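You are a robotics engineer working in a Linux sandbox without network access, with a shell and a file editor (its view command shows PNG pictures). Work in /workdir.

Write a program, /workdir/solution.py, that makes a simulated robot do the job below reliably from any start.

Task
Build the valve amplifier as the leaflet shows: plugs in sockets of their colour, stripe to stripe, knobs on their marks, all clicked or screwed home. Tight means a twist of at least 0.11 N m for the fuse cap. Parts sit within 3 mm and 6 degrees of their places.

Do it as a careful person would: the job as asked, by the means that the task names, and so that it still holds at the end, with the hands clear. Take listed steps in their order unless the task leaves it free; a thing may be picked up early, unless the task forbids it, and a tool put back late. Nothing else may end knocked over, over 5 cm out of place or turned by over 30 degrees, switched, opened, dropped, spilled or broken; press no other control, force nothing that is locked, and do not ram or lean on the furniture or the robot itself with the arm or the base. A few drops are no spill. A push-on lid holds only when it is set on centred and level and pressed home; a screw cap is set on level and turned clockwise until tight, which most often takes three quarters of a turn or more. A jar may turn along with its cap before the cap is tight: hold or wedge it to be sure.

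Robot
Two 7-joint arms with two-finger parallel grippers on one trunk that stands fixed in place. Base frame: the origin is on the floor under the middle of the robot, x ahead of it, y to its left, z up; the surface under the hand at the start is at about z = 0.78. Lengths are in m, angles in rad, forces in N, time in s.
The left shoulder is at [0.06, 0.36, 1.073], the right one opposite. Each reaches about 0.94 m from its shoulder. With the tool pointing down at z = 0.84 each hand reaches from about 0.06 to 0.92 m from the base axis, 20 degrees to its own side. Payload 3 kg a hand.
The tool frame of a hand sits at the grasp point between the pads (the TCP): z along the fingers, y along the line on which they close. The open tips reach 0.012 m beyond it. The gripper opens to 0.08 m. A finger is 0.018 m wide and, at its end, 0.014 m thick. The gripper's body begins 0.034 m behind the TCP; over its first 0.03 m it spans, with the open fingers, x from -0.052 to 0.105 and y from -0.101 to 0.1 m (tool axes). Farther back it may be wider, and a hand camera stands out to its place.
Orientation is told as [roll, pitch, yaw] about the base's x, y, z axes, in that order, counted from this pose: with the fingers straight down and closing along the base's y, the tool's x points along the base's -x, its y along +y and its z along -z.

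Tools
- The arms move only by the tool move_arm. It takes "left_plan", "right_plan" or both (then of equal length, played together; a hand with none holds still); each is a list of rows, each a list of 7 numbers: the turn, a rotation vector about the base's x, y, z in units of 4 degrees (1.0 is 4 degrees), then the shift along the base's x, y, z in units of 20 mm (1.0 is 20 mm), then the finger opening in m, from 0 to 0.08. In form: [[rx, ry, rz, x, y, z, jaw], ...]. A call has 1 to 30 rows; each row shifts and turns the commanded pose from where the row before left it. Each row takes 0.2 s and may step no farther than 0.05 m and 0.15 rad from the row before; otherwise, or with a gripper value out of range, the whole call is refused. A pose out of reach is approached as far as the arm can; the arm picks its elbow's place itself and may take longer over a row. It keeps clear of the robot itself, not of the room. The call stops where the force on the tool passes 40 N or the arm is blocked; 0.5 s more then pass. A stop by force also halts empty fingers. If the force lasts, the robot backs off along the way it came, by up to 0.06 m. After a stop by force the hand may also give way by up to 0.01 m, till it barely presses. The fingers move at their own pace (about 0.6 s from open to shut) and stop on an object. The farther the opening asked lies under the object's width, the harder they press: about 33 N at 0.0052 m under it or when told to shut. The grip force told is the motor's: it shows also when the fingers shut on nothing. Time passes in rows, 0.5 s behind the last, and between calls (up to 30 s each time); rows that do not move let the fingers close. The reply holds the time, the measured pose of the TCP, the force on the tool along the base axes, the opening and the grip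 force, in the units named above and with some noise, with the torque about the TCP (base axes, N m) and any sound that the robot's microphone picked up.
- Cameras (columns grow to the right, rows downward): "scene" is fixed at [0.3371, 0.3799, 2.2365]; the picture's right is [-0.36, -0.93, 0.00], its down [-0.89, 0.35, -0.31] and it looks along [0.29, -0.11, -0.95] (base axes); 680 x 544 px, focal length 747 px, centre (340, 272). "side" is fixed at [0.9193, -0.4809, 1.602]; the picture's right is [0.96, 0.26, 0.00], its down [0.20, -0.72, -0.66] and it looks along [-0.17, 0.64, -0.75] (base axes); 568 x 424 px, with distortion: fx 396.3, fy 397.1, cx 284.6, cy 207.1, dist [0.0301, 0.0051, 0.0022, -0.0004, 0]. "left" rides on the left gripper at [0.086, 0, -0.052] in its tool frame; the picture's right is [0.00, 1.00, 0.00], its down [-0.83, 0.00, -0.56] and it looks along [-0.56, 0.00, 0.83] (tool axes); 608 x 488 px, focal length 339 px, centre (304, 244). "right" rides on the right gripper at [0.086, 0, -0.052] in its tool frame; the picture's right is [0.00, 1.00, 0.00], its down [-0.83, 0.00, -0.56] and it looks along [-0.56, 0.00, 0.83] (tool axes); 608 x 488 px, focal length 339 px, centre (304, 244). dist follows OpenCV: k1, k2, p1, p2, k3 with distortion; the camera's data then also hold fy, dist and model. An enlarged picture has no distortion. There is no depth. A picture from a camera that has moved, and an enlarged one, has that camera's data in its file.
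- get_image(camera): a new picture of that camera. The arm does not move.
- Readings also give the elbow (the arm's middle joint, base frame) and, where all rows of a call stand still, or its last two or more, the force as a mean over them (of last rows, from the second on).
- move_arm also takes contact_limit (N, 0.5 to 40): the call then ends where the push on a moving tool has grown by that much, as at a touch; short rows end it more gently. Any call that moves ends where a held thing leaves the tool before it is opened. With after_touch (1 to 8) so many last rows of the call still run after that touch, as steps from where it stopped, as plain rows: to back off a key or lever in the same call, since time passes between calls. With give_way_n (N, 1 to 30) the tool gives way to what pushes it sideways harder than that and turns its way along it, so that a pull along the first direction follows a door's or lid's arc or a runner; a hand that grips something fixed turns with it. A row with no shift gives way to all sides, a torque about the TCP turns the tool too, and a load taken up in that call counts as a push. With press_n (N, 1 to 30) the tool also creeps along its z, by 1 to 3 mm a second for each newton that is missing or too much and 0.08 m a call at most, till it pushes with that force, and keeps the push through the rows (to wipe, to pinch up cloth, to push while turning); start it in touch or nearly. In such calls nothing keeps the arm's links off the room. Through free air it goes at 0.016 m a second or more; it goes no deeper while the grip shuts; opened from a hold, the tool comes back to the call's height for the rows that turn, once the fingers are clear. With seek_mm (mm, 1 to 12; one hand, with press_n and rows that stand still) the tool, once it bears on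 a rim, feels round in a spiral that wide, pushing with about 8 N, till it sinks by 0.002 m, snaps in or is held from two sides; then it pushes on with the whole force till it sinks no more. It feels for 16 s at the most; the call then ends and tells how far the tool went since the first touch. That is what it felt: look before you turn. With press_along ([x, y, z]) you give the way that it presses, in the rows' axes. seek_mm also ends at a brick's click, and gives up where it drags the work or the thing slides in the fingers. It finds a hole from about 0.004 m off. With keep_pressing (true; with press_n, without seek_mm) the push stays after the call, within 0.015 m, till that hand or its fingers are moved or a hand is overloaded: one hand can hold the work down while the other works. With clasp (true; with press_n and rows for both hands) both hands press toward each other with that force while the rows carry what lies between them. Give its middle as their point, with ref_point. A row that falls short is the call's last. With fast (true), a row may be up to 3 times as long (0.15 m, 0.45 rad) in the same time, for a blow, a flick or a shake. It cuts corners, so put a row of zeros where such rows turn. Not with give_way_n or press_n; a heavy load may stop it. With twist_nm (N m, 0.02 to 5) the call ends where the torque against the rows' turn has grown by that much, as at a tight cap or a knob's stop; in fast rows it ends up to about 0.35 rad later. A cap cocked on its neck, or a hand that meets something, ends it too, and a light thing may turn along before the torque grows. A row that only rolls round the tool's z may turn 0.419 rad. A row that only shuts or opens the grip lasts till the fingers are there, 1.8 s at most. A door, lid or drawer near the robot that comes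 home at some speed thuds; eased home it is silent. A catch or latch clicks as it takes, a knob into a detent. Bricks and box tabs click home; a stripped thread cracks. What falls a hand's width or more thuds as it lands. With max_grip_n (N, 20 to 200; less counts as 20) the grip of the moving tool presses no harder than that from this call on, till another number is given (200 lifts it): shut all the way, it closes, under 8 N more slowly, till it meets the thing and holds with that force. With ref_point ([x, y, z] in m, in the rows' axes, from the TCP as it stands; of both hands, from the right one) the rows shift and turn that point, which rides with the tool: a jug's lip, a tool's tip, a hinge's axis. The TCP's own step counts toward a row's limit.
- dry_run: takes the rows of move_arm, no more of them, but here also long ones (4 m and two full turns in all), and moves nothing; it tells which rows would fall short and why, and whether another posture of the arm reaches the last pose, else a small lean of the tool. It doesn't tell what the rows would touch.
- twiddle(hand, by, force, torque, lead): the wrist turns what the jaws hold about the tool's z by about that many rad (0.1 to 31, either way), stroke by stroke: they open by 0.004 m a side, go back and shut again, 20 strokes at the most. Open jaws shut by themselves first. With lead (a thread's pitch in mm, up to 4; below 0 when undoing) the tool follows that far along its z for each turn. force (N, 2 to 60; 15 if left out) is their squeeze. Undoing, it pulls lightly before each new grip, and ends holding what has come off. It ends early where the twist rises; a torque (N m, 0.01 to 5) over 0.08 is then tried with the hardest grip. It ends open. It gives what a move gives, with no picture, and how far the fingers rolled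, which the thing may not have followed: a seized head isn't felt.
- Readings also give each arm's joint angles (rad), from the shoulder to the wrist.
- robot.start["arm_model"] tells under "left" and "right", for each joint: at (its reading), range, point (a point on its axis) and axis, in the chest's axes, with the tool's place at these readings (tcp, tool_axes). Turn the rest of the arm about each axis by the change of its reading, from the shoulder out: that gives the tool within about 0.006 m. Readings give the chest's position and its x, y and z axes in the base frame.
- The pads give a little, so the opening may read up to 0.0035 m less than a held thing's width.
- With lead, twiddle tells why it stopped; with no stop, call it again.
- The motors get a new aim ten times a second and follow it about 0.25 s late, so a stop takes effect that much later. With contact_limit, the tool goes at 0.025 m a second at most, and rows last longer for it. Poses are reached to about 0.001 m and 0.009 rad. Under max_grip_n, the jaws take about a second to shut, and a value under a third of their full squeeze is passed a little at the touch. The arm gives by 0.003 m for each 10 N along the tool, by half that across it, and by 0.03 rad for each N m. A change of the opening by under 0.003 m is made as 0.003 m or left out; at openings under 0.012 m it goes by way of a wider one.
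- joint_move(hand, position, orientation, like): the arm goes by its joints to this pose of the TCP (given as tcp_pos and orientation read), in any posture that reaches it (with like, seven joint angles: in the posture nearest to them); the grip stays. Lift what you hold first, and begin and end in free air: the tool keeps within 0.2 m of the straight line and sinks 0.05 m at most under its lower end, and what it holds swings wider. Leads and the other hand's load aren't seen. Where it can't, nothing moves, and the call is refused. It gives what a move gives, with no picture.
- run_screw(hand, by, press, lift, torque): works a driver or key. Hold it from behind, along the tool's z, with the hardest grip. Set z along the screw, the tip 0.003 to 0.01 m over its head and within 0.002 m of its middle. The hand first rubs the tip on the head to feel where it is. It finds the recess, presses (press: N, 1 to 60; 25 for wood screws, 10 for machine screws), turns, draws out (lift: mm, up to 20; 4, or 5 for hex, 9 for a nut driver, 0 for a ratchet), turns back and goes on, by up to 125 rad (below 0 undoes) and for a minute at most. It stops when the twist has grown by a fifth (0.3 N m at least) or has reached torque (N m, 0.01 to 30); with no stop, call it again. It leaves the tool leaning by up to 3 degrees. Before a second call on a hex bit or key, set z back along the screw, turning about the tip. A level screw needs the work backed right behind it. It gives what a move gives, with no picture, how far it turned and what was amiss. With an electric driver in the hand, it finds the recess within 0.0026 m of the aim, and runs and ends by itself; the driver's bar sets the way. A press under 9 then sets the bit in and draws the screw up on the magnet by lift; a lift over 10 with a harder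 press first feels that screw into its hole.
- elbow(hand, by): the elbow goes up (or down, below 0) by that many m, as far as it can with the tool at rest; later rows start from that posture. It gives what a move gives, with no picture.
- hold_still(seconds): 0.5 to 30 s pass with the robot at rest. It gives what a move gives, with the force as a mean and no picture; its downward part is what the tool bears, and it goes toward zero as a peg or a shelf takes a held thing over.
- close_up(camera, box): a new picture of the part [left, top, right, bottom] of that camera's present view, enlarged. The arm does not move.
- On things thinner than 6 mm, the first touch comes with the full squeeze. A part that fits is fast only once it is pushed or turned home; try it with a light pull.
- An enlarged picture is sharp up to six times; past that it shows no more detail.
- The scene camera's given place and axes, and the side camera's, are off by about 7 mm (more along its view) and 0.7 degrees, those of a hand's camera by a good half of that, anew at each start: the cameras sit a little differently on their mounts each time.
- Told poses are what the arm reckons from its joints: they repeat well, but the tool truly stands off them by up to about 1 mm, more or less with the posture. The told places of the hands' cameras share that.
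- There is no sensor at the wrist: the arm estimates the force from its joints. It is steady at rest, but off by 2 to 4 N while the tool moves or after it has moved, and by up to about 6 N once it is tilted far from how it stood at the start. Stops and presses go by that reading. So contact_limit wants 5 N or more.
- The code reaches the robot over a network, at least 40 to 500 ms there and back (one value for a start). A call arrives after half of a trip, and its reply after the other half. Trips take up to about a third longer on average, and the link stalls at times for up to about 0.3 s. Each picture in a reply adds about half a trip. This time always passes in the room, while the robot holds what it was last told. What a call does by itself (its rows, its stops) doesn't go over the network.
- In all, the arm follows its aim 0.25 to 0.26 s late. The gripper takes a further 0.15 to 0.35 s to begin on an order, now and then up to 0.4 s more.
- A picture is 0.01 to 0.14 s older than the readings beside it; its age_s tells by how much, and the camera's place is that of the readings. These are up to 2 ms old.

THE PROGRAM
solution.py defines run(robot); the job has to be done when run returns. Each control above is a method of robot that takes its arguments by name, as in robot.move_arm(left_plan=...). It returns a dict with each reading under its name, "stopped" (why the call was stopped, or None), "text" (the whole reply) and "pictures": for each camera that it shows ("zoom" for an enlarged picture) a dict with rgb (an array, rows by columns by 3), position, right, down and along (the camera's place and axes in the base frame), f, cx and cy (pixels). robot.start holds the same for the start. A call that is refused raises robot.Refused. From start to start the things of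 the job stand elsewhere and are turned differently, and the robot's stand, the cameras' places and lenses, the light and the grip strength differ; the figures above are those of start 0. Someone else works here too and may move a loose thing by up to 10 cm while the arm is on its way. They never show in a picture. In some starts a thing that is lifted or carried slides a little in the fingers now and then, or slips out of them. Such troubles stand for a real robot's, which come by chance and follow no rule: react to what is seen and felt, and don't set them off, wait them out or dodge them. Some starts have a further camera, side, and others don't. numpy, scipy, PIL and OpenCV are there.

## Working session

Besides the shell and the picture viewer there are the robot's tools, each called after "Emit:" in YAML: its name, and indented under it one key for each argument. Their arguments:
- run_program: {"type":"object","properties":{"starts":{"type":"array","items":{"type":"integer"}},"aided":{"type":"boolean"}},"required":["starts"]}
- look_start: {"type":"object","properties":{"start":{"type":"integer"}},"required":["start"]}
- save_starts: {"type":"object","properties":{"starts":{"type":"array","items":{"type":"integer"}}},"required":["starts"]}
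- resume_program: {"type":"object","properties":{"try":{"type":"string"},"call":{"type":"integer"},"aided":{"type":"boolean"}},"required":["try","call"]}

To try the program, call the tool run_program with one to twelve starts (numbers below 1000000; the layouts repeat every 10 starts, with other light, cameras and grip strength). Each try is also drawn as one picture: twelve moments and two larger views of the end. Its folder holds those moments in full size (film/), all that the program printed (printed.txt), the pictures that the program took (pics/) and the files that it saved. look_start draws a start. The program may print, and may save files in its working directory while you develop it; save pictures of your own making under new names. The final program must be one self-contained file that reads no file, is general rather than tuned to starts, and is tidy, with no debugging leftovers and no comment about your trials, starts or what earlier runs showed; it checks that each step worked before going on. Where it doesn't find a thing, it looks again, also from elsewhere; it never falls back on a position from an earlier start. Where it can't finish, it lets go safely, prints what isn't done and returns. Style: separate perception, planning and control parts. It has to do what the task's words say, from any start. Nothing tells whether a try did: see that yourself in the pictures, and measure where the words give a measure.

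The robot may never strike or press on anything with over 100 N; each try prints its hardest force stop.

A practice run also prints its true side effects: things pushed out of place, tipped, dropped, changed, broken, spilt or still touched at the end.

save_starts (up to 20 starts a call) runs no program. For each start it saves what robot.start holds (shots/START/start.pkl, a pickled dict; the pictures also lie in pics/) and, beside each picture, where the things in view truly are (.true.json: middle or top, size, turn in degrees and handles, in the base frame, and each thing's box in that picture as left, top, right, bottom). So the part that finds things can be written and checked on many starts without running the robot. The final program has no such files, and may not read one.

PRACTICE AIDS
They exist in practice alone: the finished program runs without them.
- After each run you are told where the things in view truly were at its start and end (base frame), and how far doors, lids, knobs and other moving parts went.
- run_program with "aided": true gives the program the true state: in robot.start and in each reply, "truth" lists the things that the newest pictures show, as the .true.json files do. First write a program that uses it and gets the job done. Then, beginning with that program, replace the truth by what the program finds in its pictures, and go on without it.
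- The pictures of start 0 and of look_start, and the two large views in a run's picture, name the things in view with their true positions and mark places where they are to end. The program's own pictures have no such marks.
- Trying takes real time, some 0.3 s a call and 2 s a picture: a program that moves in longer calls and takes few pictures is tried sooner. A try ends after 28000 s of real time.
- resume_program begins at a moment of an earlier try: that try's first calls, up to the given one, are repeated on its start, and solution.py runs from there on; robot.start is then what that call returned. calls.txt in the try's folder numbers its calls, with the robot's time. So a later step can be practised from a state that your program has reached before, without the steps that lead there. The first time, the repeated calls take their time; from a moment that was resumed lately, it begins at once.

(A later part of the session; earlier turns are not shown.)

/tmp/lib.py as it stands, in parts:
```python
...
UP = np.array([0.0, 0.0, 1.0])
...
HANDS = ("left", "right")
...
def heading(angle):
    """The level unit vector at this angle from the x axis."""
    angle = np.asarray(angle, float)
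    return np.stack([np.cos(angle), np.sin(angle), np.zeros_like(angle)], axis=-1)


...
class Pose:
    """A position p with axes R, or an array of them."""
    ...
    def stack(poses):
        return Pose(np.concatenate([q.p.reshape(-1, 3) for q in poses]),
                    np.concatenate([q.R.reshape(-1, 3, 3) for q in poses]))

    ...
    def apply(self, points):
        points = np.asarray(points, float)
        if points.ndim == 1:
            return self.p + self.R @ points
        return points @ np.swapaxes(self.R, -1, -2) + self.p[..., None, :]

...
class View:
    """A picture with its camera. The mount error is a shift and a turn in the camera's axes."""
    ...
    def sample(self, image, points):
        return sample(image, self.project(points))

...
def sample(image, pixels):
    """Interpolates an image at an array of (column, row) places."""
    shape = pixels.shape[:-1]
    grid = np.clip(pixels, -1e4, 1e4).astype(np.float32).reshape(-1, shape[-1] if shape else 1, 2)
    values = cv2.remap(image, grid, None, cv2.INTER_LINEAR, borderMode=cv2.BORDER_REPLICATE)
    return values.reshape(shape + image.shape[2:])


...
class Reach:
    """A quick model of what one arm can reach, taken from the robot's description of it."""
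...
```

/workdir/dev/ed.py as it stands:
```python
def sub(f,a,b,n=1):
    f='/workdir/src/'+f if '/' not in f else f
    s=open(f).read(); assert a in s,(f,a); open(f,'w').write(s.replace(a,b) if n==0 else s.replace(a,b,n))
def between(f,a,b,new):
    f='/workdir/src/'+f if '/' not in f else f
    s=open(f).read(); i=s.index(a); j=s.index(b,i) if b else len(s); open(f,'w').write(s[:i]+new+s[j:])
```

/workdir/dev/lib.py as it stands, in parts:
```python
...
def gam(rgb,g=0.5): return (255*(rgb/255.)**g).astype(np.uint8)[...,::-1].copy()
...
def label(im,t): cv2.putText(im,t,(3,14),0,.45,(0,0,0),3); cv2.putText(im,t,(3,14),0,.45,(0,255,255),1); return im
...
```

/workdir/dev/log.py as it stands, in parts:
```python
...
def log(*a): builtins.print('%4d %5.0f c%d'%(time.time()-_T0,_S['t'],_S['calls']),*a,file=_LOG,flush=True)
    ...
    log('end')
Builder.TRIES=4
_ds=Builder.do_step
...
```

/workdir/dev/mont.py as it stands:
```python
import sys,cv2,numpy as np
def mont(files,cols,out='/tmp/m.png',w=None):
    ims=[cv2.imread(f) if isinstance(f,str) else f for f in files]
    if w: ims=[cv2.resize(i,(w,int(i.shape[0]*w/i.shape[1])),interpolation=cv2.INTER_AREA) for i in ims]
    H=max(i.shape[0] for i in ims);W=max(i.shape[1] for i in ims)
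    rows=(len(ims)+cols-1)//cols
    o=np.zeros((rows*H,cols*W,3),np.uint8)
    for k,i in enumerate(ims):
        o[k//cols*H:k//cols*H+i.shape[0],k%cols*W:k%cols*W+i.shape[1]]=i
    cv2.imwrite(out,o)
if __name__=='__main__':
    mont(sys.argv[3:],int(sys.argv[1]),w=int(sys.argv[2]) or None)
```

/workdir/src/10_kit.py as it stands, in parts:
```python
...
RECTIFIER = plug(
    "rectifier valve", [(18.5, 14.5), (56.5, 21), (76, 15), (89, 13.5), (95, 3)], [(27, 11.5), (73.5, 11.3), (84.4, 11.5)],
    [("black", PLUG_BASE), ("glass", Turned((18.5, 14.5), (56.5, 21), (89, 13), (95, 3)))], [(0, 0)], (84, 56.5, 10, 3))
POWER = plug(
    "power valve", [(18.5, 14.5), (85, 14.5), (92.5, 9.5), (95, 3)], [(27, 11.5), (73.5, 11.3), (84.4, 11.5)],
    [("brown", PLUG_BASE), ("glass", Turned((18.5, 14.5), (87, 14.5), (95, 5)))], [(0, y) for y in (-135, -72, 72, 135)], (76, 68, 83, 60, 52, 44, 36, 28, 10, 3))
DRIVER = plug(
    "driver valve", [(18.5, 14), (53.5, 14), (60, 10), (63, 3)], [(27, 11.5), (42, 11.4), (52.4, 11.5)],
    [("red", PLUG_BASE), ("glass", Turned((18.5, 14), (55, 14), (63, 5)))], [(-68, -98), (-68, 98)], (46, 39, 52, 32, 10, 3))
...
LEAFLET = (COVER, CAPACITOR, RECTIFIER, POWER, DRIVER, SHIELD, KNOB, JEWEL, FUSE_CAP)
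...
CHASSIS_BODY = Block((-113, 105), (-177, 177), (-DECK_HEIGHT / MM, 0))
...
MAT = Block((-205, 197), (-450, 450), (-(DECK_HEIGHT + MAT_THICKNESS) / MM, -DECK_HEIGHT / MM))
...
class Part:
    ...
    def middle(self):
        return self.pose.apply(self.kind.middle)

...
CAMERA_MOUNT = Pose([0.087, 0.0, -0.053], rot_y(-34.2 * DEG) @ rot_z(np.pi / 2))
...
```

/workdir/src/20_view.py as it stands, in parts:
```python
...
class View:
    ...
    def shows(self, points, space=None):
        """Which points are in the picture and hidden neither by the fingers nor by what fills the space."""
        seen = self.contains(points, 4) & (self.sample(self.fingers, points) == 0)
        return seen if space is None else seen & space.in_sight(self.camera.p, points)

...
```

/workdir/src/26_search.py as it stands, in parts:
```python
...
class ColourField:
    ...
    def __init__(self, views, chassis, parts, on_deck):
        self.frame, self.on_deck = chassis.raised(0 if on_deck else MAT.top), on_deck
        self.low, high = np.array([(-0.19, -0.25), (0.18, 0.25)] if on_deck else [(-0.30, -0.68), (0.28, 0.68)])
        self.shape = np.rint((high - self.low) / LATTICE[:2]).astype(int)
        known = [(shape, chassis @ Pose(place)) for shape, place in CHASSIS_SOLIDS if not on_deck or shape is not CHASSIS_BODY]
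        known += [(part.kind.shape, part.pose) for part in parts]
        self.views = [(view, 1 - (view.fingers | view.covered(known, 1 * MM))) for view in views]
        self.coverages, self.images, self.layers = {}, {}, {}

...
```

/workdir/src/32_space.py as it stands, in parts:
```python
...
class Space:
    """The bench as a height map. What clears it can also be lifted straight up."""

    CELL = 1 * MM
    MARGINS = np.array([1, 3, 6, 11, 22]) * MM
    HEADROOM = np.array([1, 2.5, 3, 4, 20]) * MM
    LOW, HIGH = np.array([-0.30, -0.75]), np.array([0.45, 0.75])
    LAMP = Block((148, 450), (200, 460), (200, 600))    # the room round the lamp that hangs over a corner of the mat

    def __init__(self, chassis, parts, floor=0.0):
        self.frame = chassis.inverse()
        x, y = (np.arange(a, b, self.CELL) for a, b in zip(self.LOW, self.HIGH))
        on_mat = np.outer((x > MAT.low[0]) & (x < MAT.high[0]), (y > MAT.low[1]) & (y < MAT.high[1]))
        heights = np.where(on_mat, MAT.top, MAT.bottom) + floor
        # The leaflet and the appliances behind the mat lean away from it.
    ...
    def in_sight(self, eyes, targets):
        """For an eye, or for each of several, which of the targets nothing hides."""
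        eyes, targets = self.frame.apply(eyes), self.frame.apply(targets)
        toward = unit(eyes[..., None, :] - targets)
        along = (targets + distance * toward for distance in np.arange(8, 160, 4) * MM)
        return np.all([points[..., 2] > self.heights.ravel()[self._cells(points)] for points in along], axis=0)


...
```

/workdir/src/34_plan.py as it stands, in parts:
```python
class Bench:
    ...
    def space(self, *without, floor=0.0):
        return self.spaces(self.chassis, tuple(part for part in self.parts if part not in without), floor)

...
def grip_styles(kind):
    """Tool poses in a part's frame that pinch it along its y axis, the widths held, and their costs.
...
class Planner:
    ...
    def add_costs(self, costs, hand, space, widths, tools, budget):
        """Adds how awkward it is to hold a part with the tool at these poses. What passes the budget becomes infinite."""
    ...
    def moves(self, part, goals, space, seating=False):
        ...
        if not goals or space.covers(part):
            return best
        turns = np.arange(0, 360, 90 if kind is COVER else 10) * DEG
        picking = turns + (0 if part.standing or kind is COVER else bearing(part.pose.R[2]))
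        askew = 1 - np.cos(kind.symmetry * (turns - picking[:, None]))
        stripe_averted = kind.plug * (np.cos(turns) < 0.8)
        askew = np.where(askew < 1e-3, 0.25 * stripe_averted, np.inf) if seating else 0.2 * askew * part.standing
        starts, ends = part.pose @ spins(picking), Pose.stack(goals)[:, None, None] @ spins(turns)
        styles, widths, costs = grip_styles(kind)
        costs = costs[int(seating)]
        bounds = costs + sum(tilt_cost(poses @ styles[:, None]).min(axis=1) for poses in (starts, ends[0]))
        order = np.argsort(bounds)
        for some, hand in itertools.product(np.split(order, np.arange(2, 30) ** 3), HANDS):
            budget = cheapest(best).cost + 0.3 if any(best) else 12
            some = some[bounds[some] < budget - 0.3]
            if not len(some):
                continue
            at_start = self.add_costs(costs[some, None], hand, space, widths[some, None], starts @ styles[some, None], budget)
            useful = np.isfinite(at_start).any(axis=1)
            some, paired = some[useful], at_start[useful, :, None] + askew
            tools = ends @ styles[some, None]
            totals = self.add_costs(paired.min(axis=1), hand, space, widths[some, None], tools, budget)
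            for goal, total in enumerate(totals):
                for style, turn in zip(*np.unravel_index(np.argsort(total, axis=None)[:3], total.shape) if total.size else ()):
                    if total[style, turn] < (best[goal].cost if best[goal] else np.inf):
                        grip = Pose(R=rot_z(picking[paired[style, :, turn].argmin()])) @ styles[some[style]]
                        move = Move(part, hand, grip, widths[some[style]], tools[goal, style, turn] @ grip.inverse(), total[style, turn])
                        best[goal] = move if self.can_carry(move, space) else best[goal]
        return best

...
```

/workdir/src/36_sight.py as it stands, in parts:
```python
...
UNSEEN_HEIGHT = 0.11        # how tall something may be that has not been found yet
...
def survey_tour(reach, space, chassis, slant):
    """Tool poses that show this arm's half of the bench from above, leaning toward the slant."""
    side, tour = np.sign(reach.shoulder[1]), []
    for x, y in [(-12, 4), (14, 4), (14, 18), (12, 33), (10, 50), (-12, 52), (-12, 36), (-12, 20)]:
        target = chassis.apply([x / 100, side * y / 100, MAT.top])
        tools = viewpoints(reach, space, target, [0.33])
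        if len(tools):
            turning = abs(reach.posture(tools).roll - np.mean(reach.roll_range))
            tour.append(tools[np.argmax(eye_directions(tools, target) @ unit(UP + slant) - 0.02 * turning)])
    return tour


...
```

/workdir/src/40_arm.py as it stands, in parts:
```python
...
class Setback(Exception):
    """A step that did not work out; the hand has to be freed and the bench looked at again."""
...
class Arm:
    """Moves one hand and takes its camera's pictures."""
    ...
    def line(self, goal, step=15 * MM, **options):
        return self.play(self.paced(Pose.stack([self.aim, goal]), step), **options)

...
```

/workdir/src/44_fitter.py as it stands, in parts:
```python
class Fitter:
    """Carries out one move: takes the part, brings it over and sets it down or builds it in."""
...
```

View /tmp/m.png

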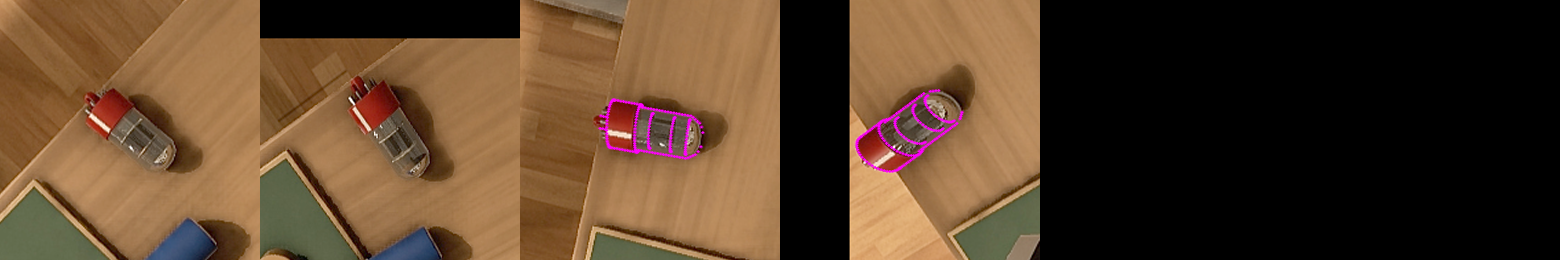

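```bash
cd /workdir/dev && cat > cover.py <<'EOF'
from lib import *
s=pickle.load(open('/workdir/shots/0/start.pkl','rb')); reaches={h:Reach(s['arm_model'][h],s['chest position']) for h in HANDS}
ims=[]
for cx,cy in((.734,-.01),(.734,.14),(.734,.29),(.784,.04)):
  row=[]
  for n in range(3):
    ch=Pose([cx,cy,.834]); sp=Space(ch,[],UNSEEN_HEIGHT); slant=.35*heading(2.4*n)*(n>0)
    P=np.stack(np.meshgrid(np.arange(.25,-.26,-.005),np.arange(.66,-.67,-.005),[-.035],indexing='ij'),-1)[:,:,0]; W=ch.apply(P); cnt=np.zeros(P.shape[:2]); N=0
    for h in HANDS:
        for t in survey_tour(reaches[h],sp,ch,slant):
            c=t@CAMERA_MOUNT; v=View(dict(rgb=np.zeros((488,608,3),np.uint8),right=c.R[:,0],down=c.R[:,1],along=c.R[:,2],position=c.p,f=339,cx=304,cy=244),tool=t,opening=.08)
            cnt+=v.shows(W)&sp.in_sight(c.p,W.reshape(-1,3)+.2*UP).reshape(cnt.shape); N+=1
    im=np.array([(0,0,200),(0,140,255),(0,220,220),(0,200,0),(0,120,0)],np.uint8)[np.minimum(cnt,4).astype(int)]
    for S in(MAT,CHASSIS_BODY): cv2.rectangle(im,(int((.66-S.high[1])/.005),int((.25-S.high[0])/.005)),(int((.66-S.low[1])/.005),int((.25-S.low[0])/.005)),(255,255,255),1)
    row.append(label(cv2.resize(im,None,fx=1.7,fy=1.7,interpolation=0),'%.2f %d views'%(cy,N)))
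  ims.append(np.hstack(row))
cv2.imwrite('/tmp/m.png',np.vstack(ims))
EOF
python cover.py
```

```text
(no output)
```

View /tmp/m.png

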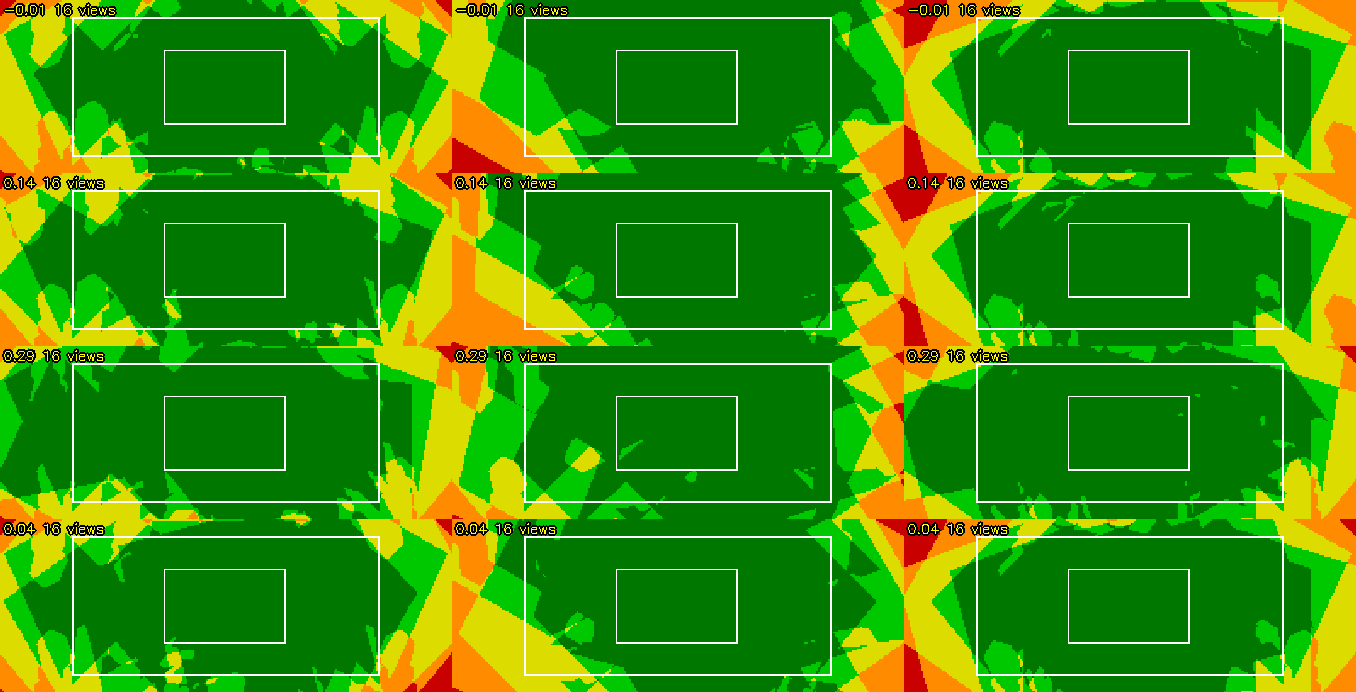

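```bash
cd /workdir/dev && python - <<'EOF'
from lib import *
B=pickle.load(open('benches.pkl','rb')); ims=[]
for n in (0,3,4,7,8,9):
    s=pickle.load(open(f'/workdir/shots/{n}/start.pkl','rb')); v=View(s['pictures']['scene']); ch=Pose(*B[n][0])
    P=np.stack(np.meshgrid(np.arange(.5,-.3,-.0028),np.arange(1.,-1.,-.0028),[-.05],indexing='ij'),-1)[:,:,0]
    im=gam(v.sample(v.rgb,ch.apply(P)),.7)
    for y in(-.8,-.6,.6,.8): cv2.line(im,(int((1-y)/.0028),0),(int((1-y)/.0028),300),(255,255,0),1)
    cv2.line(im,(0,int(.3/.0028)),(800,int(.3/.0028)),(255,255,0),1); ims.append(label(im,str(n)))
cv2.imwrite('/tmp/m.png',np.vstack([np.hstack(ims[i:i+2]) for i in (0,2,4)]))
EOF
```

```text
(no output)
```

View /tmp/m.png

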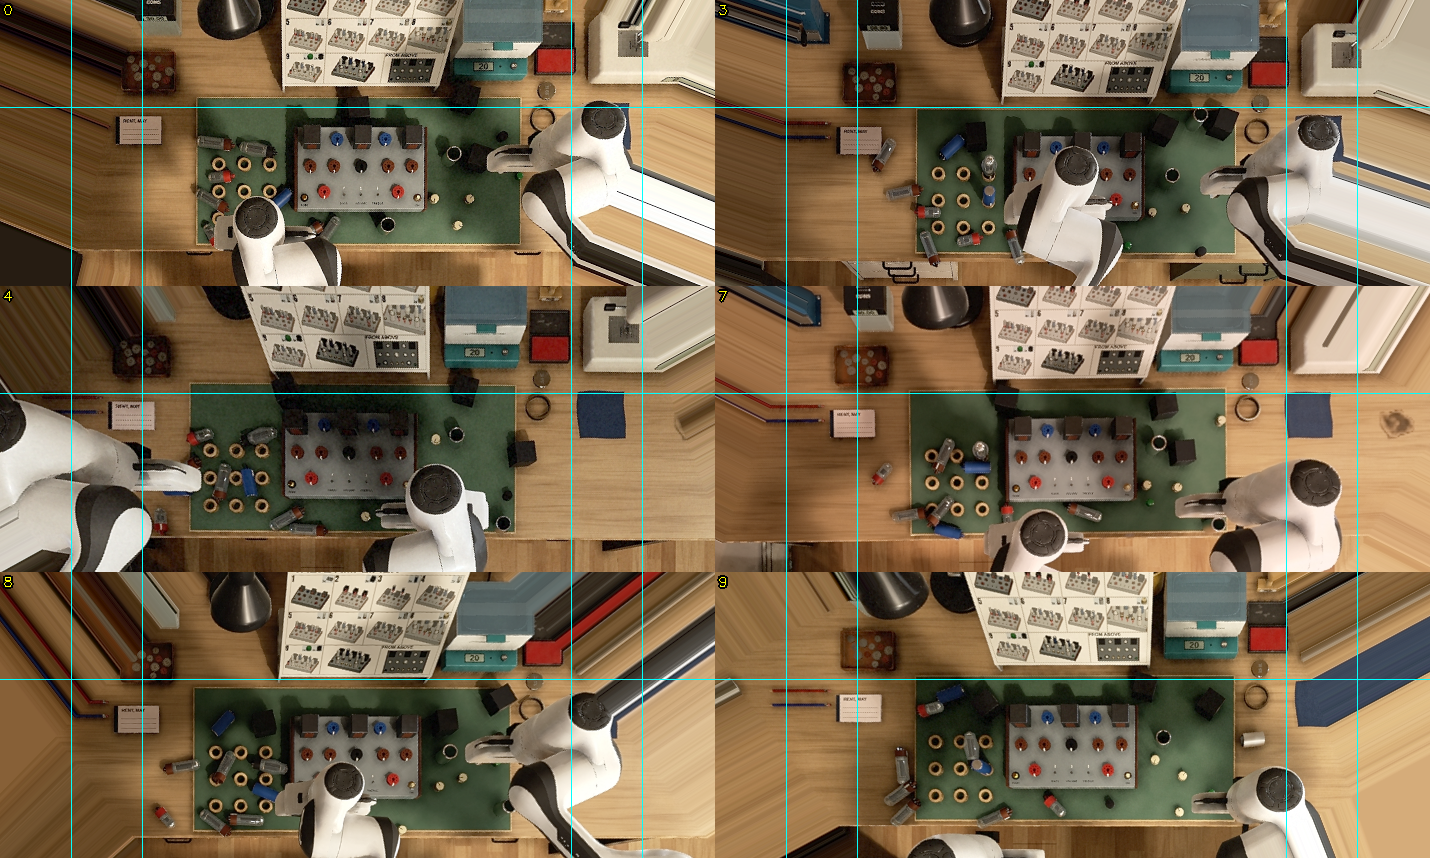

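```bash
cd /workdir/dev && cat > /tmp/e.py <<'EOF'
import sys; sys.path.insert(0,'/workdir/dev')
from ed import *
sub('36_sight.py','[(-12, 4), (14, 4), (14, 18), (12, 33), (10, 50), (-12, 52), (-12, 36), (-12, 20)]','[(-12, 4), (14, 4), (14, 18), (12, 33), (12, 48), (2, 62), (-16, 62), (-20, 46), (-12, 34), (-12, 20)]')
sub('26_search.py','[(-0.30, -0.68), (0.28, 0.68)]','[(-0.30, -0.76), (0.28, 0.76)]')
sub('32_space.py','np.array([-0.30, -0.75]), np.array([0.45, 0.75])','np.array([-0.30, -0.82]), np.array([0.45, 0.82])')
sub('34_plan.py','''            totals = self.add_costs(paired.min(axis=1), hand,''','''            totals = self.add_costs(paired.min(axis=1) + risks, hand,''')
sub('34_plan.py','''        styles, widths, costs = grip_styles(kind)
''','''        from_edge = space.frame.apply(Pose.stack(goals).p)[:, :1, None] - MAT.low[0]
        risks = np.maximum(1 - from_edge / 0.16, 0) * (not seating)     # what falls near the table's edge may roll off
        styles, widths, costs = grip_styles(kind)
''')
sub('/workdir/dev/log.py','Builder.TRIES=4','Builder.TRIES=6')
EOF
python /tmp/e.py; python cover.py; cp /tmp/m.png /tmp/m2.png; cat > fumble.py <<'EOF'


_F=dict(left=None,now=None)
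_bring,_play=Fitter.bring,Arm.play
def _b(s):
    if _F['left'] is None:
        _F['rnd']=np.random.default_rng(int(abs(s.move.part.middle[0])*1e7)); _F['left']={k for k in LEAFLET if _F['rnd'].random()<(.3 if k in(RECTIFIER,POWER,DRIVER) else .7)}
    if s.kind in _F['left'] and (s.move.seat is not None or _F['rnd'].random()<.3): _F['left'].discard(s.kind); _F['now']=s.kind
    _bring(s)
def _p(a,poses,**k):
    if _F['now'] and a.load:
        n=max(3,int(len(poses)*_F['rnd'].uniform(.3,.8))); kind=_F['now']; _F['now']=None
        if n>3: _play(a,poses[:n-3])
        a.jaw=min(a.width+.02,.08); _play(a,poses[n-3:n+2]); log('>>> FUMBLED',kind.name,poses[n-1].p); a.load=None
        raise Setback('fumble')
    return _play(a,poses,**k)
Fitter.bring,Arm.play=_b,_p
EOF
time python t_plan.py 0 4 9 | cut -c1-700; ./build.sh dev/fumble.py
```

```text
0 41s traR1(30/30,1.5) traL0(20/20,3.3) traR>mat(40/40,3.8) traL2(10/10,0.8) capL>ring(28/60,2.0) capL1(0/0,0.0) capL>ring(41/50,2.9) capL0(10/10,0.2) recL>ring(23/70,3.4) recL0(0/0,0.0) powL>ring(40/50,1.6) powL0(0/0,0.0) powL>ring(29/60,2.0) powL2(0/0,0.0) powL>ring(22/70,3.3) powL1(0/0,0.0) powL>ring(24/70,4.8) powL3(0/0,0.0) driL>ring(53/40,3.3) driL1(0/0,0.0) driL>ring(21/70,3.9) driL0(0/0,0.0) valR0(2/0,0.6) valL1(1/0,0.6) conR0(45/45,2.8) conR1(10/10,0.9) conR>mat(0/0,1.6) conL2(10/10,1.0) pilR0(9/10,0.9) fusR>mat(6/5,1.1) fusL0(0/0,0.3) stroke 18
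4 37s traR1(8/5,0.8) traR0(25/25,1.8) traL>mat(26/26,5.3) traL2(10/10,0.9) capR>ring(49/40,3.8) capL1(10/10,0.3) capL>ring(41/60,5.3) capR0(20/20,0.9) recL>ring(14/70,3.0) recL0(10/10,0.2) powL>ring(51/50,1.9) powL2(0/0,0.0) powL>ring(40/50,2.1) powL3(0/0,0.0) powL>ring(39/50,2.8) powL1(10/10,0.4) powL>ring(24/70,4.4) powL0(20/20,0.9) driL>ring(42/50,1.8) driL1(0/0,0.0) driL>ring(21/70,4.0) driL0(0/0,0.0) valR0(0/0,0.6) valR1(5/5,0.7) conL0(49/50,2.8) conR>mat(2/0,1.4) conR1(10/10,0.8) conR2(8/10,1.4) pilL0(10/10,1.1) fusR0(2/0,0.6) stroke 18
9 46s traL0(10/10,0.8) traR>mat(25/25,1.7) traL2(0/0,0.6) traL1(25/25,3.1) capL0(1/0,0.0) driL>ring(28/70,5.0) capL>mat(20/0,6.2) capL>ring(40/50,1.7) capL1(0/0,0.0) recL>ring(14/70,2.6) recL0(0/0,0.0) powL>ring(45/50,1.8) powL0(0/0,0.0) powL>ring(45/50,1.7) powL2(0/0,0.0) powL>ring(31/60,1.8) powL1(0/0,0.0) powL>ring(20/70,2.5) powL3(0/0,0.0) driL1(0/0,0.0) driL>ring(40/50,2.1) driL0(0/0,0.0) valL0(0/0,0.6) valR>mat(45/45,2.3) valL1(5/5,0.7) conR0(50/50,3.3) conL>mat(1/0,1.8) conL1(10/10,1.2) conL>mat(2/0,1.7) conL2(10/10,1.1) pilL0(4/5,0.8) fusL0(1/0,0.6) stroke 18
real	2m3.393s
user	2m13.256s
sys	0m0.696s
```

View /tmp/m2.png

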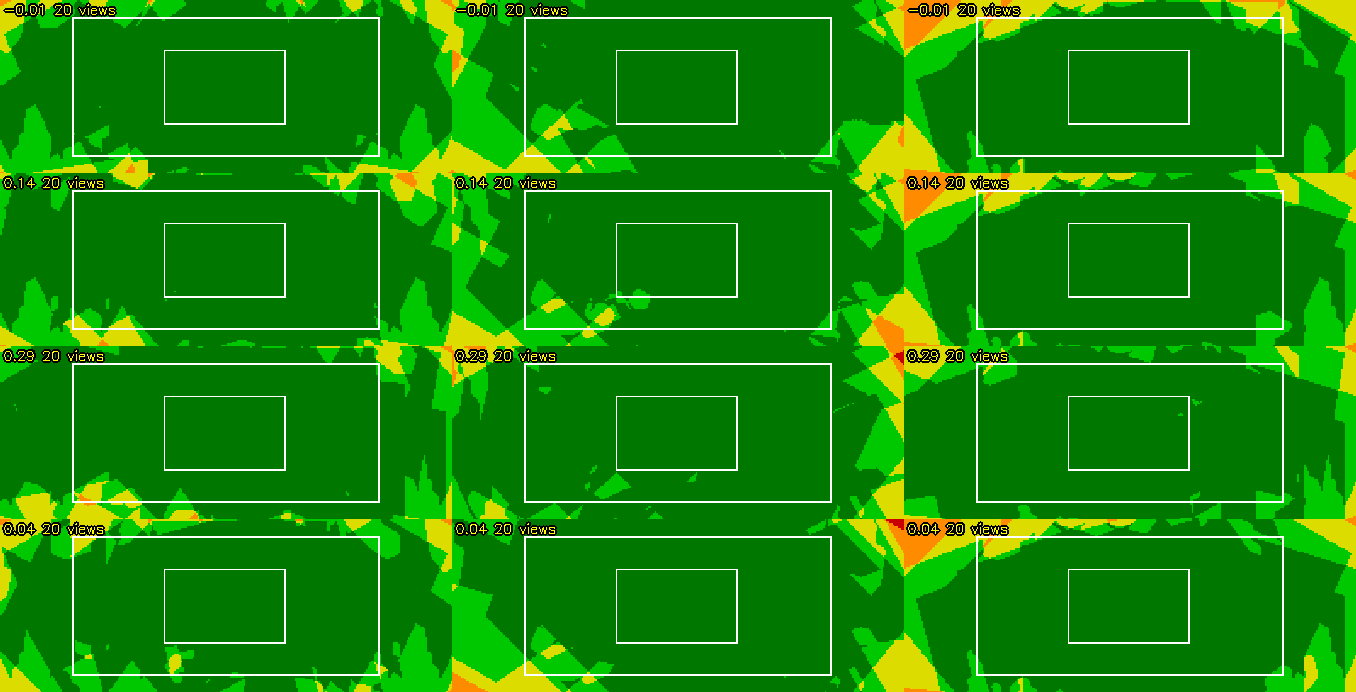

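Emit:
run_program:
  starts: [30,31,34,36,39]
  aided: true

```text
start 30: the program ran to its end; ended at 3180 s after 1422 calls; force stops 0; side effects: none; picture: runs/022_start30/film.png
truly, at the start (base frame, m): transformer cover middle [0.924, -0.095, 0.814], turned 167.0 degrees; transformer cover middle [0.764, -0.13, 0.814], turned -18.0 degrees; transformer cover middle [0.893, 0.197, 0.814], turned -174.0 degrees; valve shield middle [0.768, -0.056, 0.816], turned 98.0 degrees; valve shield middle [0.579, 0.119, 0.816], turned -125.0 degrees; power valve middle [0.562, 0.277, 0.803], turned 46.0 degrees; power valve middle [0.561, 0.332, 0.803], turned -156.0 degrees; power valve middle [0.65, 0.591, 0.803], turned -21.0 degrees; power valve middle [0.808, 0.582, 0.803], turned 170.0 degrees; rectifier valve middle [0.788, 0.465, 0.809], turned 169.0 degrees; driver valve middle [0.716, 0.567, 0.803], turned 174.0 degrees; driver valve middle [0.555, 0.591, 0.803], turned 108.0 degrees; capacitor can middle [0.655, 0.402, 0.804], turned -139.0 degrees; capacitor can middle [0.537, 0.44, 0.803], turned 73.0 degrees; control knob middle [0.658, -0.016, 0.797], turned 75.0 degrees; control knob middle [0.657, -0.112, 0.797], turned -130.0 degrees
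truly, at the end (base frame, m): transformer cover middle [0.807, 0.057, 0.86], turned -90.0 degrees; transformer cover middle [0.865, -0.063, 0.814], turned -178.0 degrees; transformer cover middle [0.806, 0.19, 0.86], turned 91.0 degrees; valve shield middle [0.667, 0.287, 0.862], turned -108.0 degrees; valve shield middle [0.666, 0.092, 0.862], turned 64.0 degrees; power valve middle [0.735, 0.325, 0.887], turned -92.0 degrees; power valve middle [0.735, 0.055, 0.887], turned -89.0 degrees; power valve middle [0.735, 0.118, 0.887], turned -89.0 degrees; power valve middle [0.735, 0.262, 0.887], turned -89.0 degrees; rectifier valve middle [0.735, 0.19, 0.887], turned -91.0 degrees; driver valve middle [0.667, 0.288, 0.871], turned -91.0 degrees; driver valve middle [0.667, 0.092, 0.871], turned -91.0 degrees; capacitor can middle [0.806, 0.126, 0.876], turned -89.0 degrees; capacitor can middle [0.806, 0.254, 0.876], turned -88.0 degrees; control knob middle [0.66, 0.145, 0.844], turned -89.0 degrees; control knob middle [0.66, 0.19, 0.844], turned -90.0 degrees
Setback: fumble.
Setback: no way was found to take a transformer cover.
Setback: no way was found to take a transformer cover.
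Setback: no way was found to take a transformer cover.
Setback: no way was found to take a transformer cover.
Setback: no way was found to take a transformer cover.
Setback: fumble.
Setback: fumble.
Not done: transformer cover.

start 31: the program ran to its end; ended at 3396 s after 1719 calls; force stops 0; side effects: vamp driver1 broken; picture: runs/022_start31/film.png
truly, at the start (base frame, m): transformer cover middle [0.832, -0.11, 0.814], turned -83.0 degrees; transformer cover middle [0.819, -0.263, 0.814], turned -1.0 degrees; transformer cover middle [0.857, 0.382, 0.814], turned 19.0 degrees; valve shield middle [0.732, -0.11, 0.816], turned -90.0 degrees; valve shield middle [0.549, -0.23, 0.816], turned -167.0 degrees; power valve middle [0.591, 0.179, 0.803], turned -20.0 degrees; power valve middle [0.709, 0.69, 0.795], turned 81.0 degrees; power valve middle [0.842, 0.645, 0.795], turned -152.0 degrees; power valve middle [0.582, 0.298, 0.803], turned -19.0 degrees; rectifier valve middle [0.752, 0.385, 0.842], turned -72.0 degrees; driver valve middle [0.814, 0.494, 0.803], turned 26.0 degrees; driver valve middle [0.572, 0.472, 0.803], turned -78.0 degrees; capacitor can middle [0.728, 0.354, 0.804], turned -110.0 degrees; capacitor can middle [0.531, 0.532, 0.803], turned 129.0 degrees; control knob middle [0.661, -0.114, 0.797], turned 54.0 degrees; control knob middle [0.771, -0.065, 0.797], turned -5.0 degrees
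truly, at the end (base frame, m): transformer cover middle [0.807, 0.14, 0.86], turned 90.0 degrees; transformer cover middle [0.807, 0.008, 0.86], turned -90.0 degrees; transformer cover middle [0.807, 0.273, 0.86], turned -90.0 degrees; valve shield middle [0.666, 0.042, 0.862], turned -157.0 degrees; valve shield middle [0.667, 0.238, 0.862], turned 7.0 degrees; power valve middle [0.735, 0.068, 0.887], turned -89.0 degrees; power valve middle [0.735, 0.275, 0.887], turned -91.0 degrees; power valve middle [0.735, 0.005, 0.887], turned -89.0 degrees; power valve middle [0.735, 0.212, 0.887], turned -91.0 degrees; rectifier valve middle [0.736, 0.14, 0.888], turned -91.0 degrees; driver valve middle [0.667, 0.042, 0.871], turned -91.0 degrees; driver valve middle [21.297, 12.647, -60.025], turned 60.0 degrees; capacitor can middle [0.806, 0.076, 0.876], turned -90.0 degrees; capacitor can middle [0.806, 0.204, 0.876], turned -90.0 degrees; control knob middle [0.66, 0.14, 0.844], turned -90.0 degrees; control knob middle [0.66, 0.185, 0.844], turned -92.0 degrees
Setback: fumble.
Setback: the left arm was stopped on its way.
Setback: a driver valve has not been found.
Setback: a driver valve has not been found.
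Setback: a driver valve has not been found.
Setback: a driver valve has not been found.
Setback: a driver valve has not been found.
Setback: the right arm was stopped on its way.
Setback: a valve shield is not where it was.
Setback: fumble.
Setback: the right arm was stopped on its way.
Setback: fumble.
Setback: fumble.
Not done: driver valve.

start 34: the program ran to its end; ended at 4223 s after 1822 calls; force stops 1, the hardest at 40 N; side effects: none; picture: runs/022_start34/film.png
truly, at the start (base frame, m): transformer cover middle [0.91, -0.317, 0.814], turned -16.0 degrees; transformer cover middle [0.742, -0.469, 0.813], turned -172.0 degrees; transformer cover middle [0.902, 0.161, 0.814], turned 17.0 degrees; valve shield middle [0.782, -0.292, 0.816], turned -103.0 degrees; valve shield middle [0.551, -0.416, 0.816], turned 171.0 degrees; power valve middle [0.7, 0.441, 0.803], turned 151.0 degrees; power valve middle [0.536, 0.105, 0.803], turned 174.0 degrees; power valve middle [0.569, 0.164, 0.803], turned -153.0 degrees; power valve middle [0.662, 0.341, 0.803], turned -101.0 degrees; rectifier valve middle [0.787, 0.242, 0.807], turned 14.0 degrees; driver valve middle [0.558, 0.513, 0.795], turned -87.0 degrees; driver valve middle [0.787, 0.402, 0.803], turned 8.0 degrees; capacitor can middle [0.666, 0.268, 0.803], turned 101.0 degrees; capacitor can middle [0.644, 0.458, 0.801], turned 144.0 degrees; control knob middle [0.786, -0.238, 0.797], turned 72.0 degrees; control knob middle [0.644, -0.269, 0.797], turned 136.0 degrees
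truly, at the end (base frame, m): transformer cover middle [0.807, -0.143, 0.86], turned 90.0 degrees; transformer cover middle [0.807, -0.01, 0.86], turned 90.0 degrees; transformer cover middle [0.807, 0.122, 0.86], turned 90.0 degrees; valve shield middle [0.667, 0.089, 0.862], turned 52.0 degrees; valve shield middle [0.666, -0.108, 0.862], turned -140.0 degrees; power valve middle [0.735, 0.062, 0.887], turned -88.0 degrees; power valve middle [0.735, -0.082, 0.887], turned -89.0 degrees; power valve middle [0.735, 0.125, 0.887], turned -91.0 degrees; power valve middle [0.735, -0.145, 0.887], turned -90.0 degrees; rectifier valve middle [0.734, -0.01, 0.887], turned -91.0 degrees; driver valve middle [0.667, 0.088, 0.871], turned -91.0 degrees; driver valve middle [0.666, -0.108, 0.871], turned -90.0 degrees; capacitor can middle [0.767, 0.063, 0.849], turned -162.0 degrees; capacitor can middle [0.806, 0.054, 0.876], turned -89.0 degrees; control knob middle [0.953, -0.18, 0.791], turned -86.0 degrees; control knob middle [0.66, -0.01, 0.844], turned -89.0 degrees
Setback: fumble.
Setback: fumble.
Setback: no way was found to take a capacitor can.
Setback: no way was found to take a capacitor can.
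Setback: no way was found to take a capacitor can.
Setback: no way was found to take a capacitor can.
Setback: no way was found to take a capacitor can.
Setback: fumble.
Setback: fumble.
Setback: no way was found to take a control knob.
Setback: a control knob has not been found.
Setback: no way was found to take a control knob.
Setback: a control knob has not been found.
Setback: a control knob has not been found.
Setback: fumble.
Not done: capacitor can, control knob.

start 36: the program ran to its end; ended at 3974 s after 2074 calls; force stops 0; side effects: none; picture: runs/022_start36/film.png
truly, at the start (base frame, m): transformer cover middle [0.807, -0.159, 0.814], turned -24.0 degrees; transformer cover middle [0.592, -0.229, 0.814], turned -8.0 degrees; transformer cover middle [0.833, 0.352, 0.814], turned 122.0 degrees; valve shield middle [0.728, -0.191, 0.816], turned 96.0 degrees; valve shield middle [0.819, -0.27, 0.816], turned 151.0 degrees; power valve middle [0.525, 0.635, 0.795], turned -62.0 degrees; power valve middle [0.58, 0.081, 0.803], turned -23.0 degrees; power valve middle [0.795, 0.525, 0.803], turned -62.0 degrees; power valve middle [0.822, 0.467, 0.803], turned 106.0 degrees; rectifier valve middle [0.682, 0.295, 0.807], turned 87.0 degrees; driver valve middle [0.545, 0.383, 0.803], turned 137.0 degrees; driver valve middle [0.684, 0.51, 0.803], turned 49.0 degrees; capacitor can middle [0.635, 0.392, 0.804], turned 174.0 degrees; capacitor can middle [0.551, 0.315, 0.803], turned -103.0 degrees; control knob middle [0.657, -0.15, 0.797], turned -60.0 degrees; control knob middle [0.657, -0.212, 0.797], turned -130.0 degrees
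truly, at the end (base frame, m): transformer cover middle [0.807, -0.043, 0.86], turned -90.0 degrees; transformer cover middle [0.806, 0.09, 0.86], turned 90.0 degrees; transformer cover middle [0.807, 0.221, 0.86], turned -90.0 degrees; valve shield middle [0.666, 0.188, 0.862], turned -92.0 degrees; valve shield middle [0.667, -0.008, 0.862], turned 8.0 degrees; power valve middle [0.735, 0.225, 0.887], turned -90.0 degrees; power valve middle [0.735, 0.018, 0.887], turned -91.0 degrees; power valve middle [0.735, -0.045, 0.887], turned -89.0 degrees; power valve middle [0.735, 0.162, 0.887], turned -90.0 degrees; rectifier valve middle [0.682, 0.295, 0.807], turned 87.0 degrees; driver valve middle [0.666, 0.188, 0.871], turned -91.0 degrees; driver valve middle [0.667, -0.008, 0.871], turned -91.0 degrees; capacitor can middle [0.835, 0.322, 0.804], turned 82.0 degrees; capacitor can middle [0.806, 0.154, 0.876], turned -89.0 degrees; control knob middle [0.66, 0.045, 0.844], turned -90.0 degrees; control knob middle [0.66, 0.09, 0.844], turned -90.0 degrees
Setback: fumble.
Setback: no way was found to take a capacitor can.
Setback: no way was found to take a capacitor can.
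Setback: no way was found to take a capacitor can.
Setback: no way was found to take a capacitor can.
Setback: no way was found to take a capacitor can.
Setback: no way was found to take a rectifier valve.
Setback: no way was found to take a rectifier valve.
Setback: no way was found to take a rectifier valve.
Setback: no way was found to take a rectifier valve.
Setback: no way was found to take a rectifier valve.
Setback: no way was found to take a rectifier valve.
Setback: fumble.
Setback: fumble.
Setback: the valve shield does not go in.
Setback: fumble.
Setback: the control knob does not sit right.
Setback: no way was found to take a control knob.
Setback: no way was found to take a control knob.
Setback: no way was found to take a control knob.
Setback: no way was found to take a control knob.
Setback: fumble.
Not done: capacitor can, rectifier valve, control knob.

start 39: the program ran to its end; ended at 4155 s after 1816 calls; force stops 0; side effects: none; picture: runs/022_start39/film.png
truly, at the start (base frame, m): transformer cover middle [0.897, 0.094, 0.814], turned -16.0 degrees; transformer cover middle [0.85, -0.084, 0.814], turned -126.0 degrees; transformer cover middle [0.847, 0.525, 0.814], turned 39.0 degrees; valve shield middle [0.753, 0.044, 0.816], turned 94.0 degrees; valve shield middle [0.758, -0.205, 0.799], turned 6.0 degrees; power valve middle [0.556, 0.756, 0.8], turned -110.0 degrees; power valve middle [0.686, 0.771, 0.795], turned -87.0 degrees; power valve middle [0.611, 0.771, 0.799], turned 33.0 degrees; power valve middle [0.54, 0.508, 0.803], turned 29.0 degrees; rectifier valve middle [0.723, 0.57, 0.807], turned 99.0 degrees; driver valve middle [0.574, 0.342, 0.803], turned -57.0 degrees; driver valve middle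 [0.842, 0.689, 0.803], turned 4.0 degrees; capacitor can middle [0.675, 0.532, 0.831], turned -68.0 degrees; capacitor can middle [0.882, 0.634, 0.804], turned 19.0 degrees; control knob middle [0.702, 0.064, 0.797], turned 78.0 degrees; control knob middle [0.657, -0.012, 0.797], turned -130.0 degrees
truly, at the end (base frame, m): transformer cover middle [0.807, 0.158, 0.86], turned -89.0 degrees; transformer cover middle [0.807, 0.422, 0.86], turned 90.0 degrees; transformer cover middle [0.807, 0.291, 0.86], turned -90.0 degrees; valve shield middle [0.665, 0.192, 0.862], turned -116.0 degrees; valve shield middle [0.666, 0.387, 0.862], turned -136.0 degrees; power valve middle [0.735, 0.218, 0.887], turned -88.0 degrees; power valve middle [0.735, 0.425, 0.887], turned -91.0 degrees; power valve middle [0.735, 0.362, 0.887], turned -89.0 degrees; power valve middle [0.735, 0.155, 0.887], turned -91.0 degrees; rectifier valve middle [0.735, 0.29, 0.888], turned -90.0 degrees; driver valve middle [0.681, 0.502, 0.803], turned -67.0 degrees; driver valve middle [0.667, 0.192, 0.872], turned -90.0 degrees; capacitor can middle [0.623, 0.05, 0.804], turned 90.0 degrees; capacitor can middle [0.806, 0.226, 0.876], turned -91.0 degrees; control knob middle [0.66, 0.335, 0.844], turned -90.0 degrees; control knob middle [0.66, 0.245, 0.844], turned -89.0 degrees
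Setback: fumble.
Setback: no way was found to take a capacitor can.
Setback: no way was found to take a capacitor can.
Setback: no way was found to take a capacitor can.
Setback: no way was found to take a capacitor can.
Setback: no way was found to take a capacitor can.
Setback: fumble.
Setback: no way was found to take a driver valve.
Setback: no way was found to take a driver valve.
Setback: no way was found to take a driver valve.
Setback: no way was found to take a driver valve.
Setback: no way was found to take a driver valve.
Setback: fumble.
Setback: fumble.
Setback: the control knob has turned in the fingers.
Not done: capacitor can, driver valve.
```

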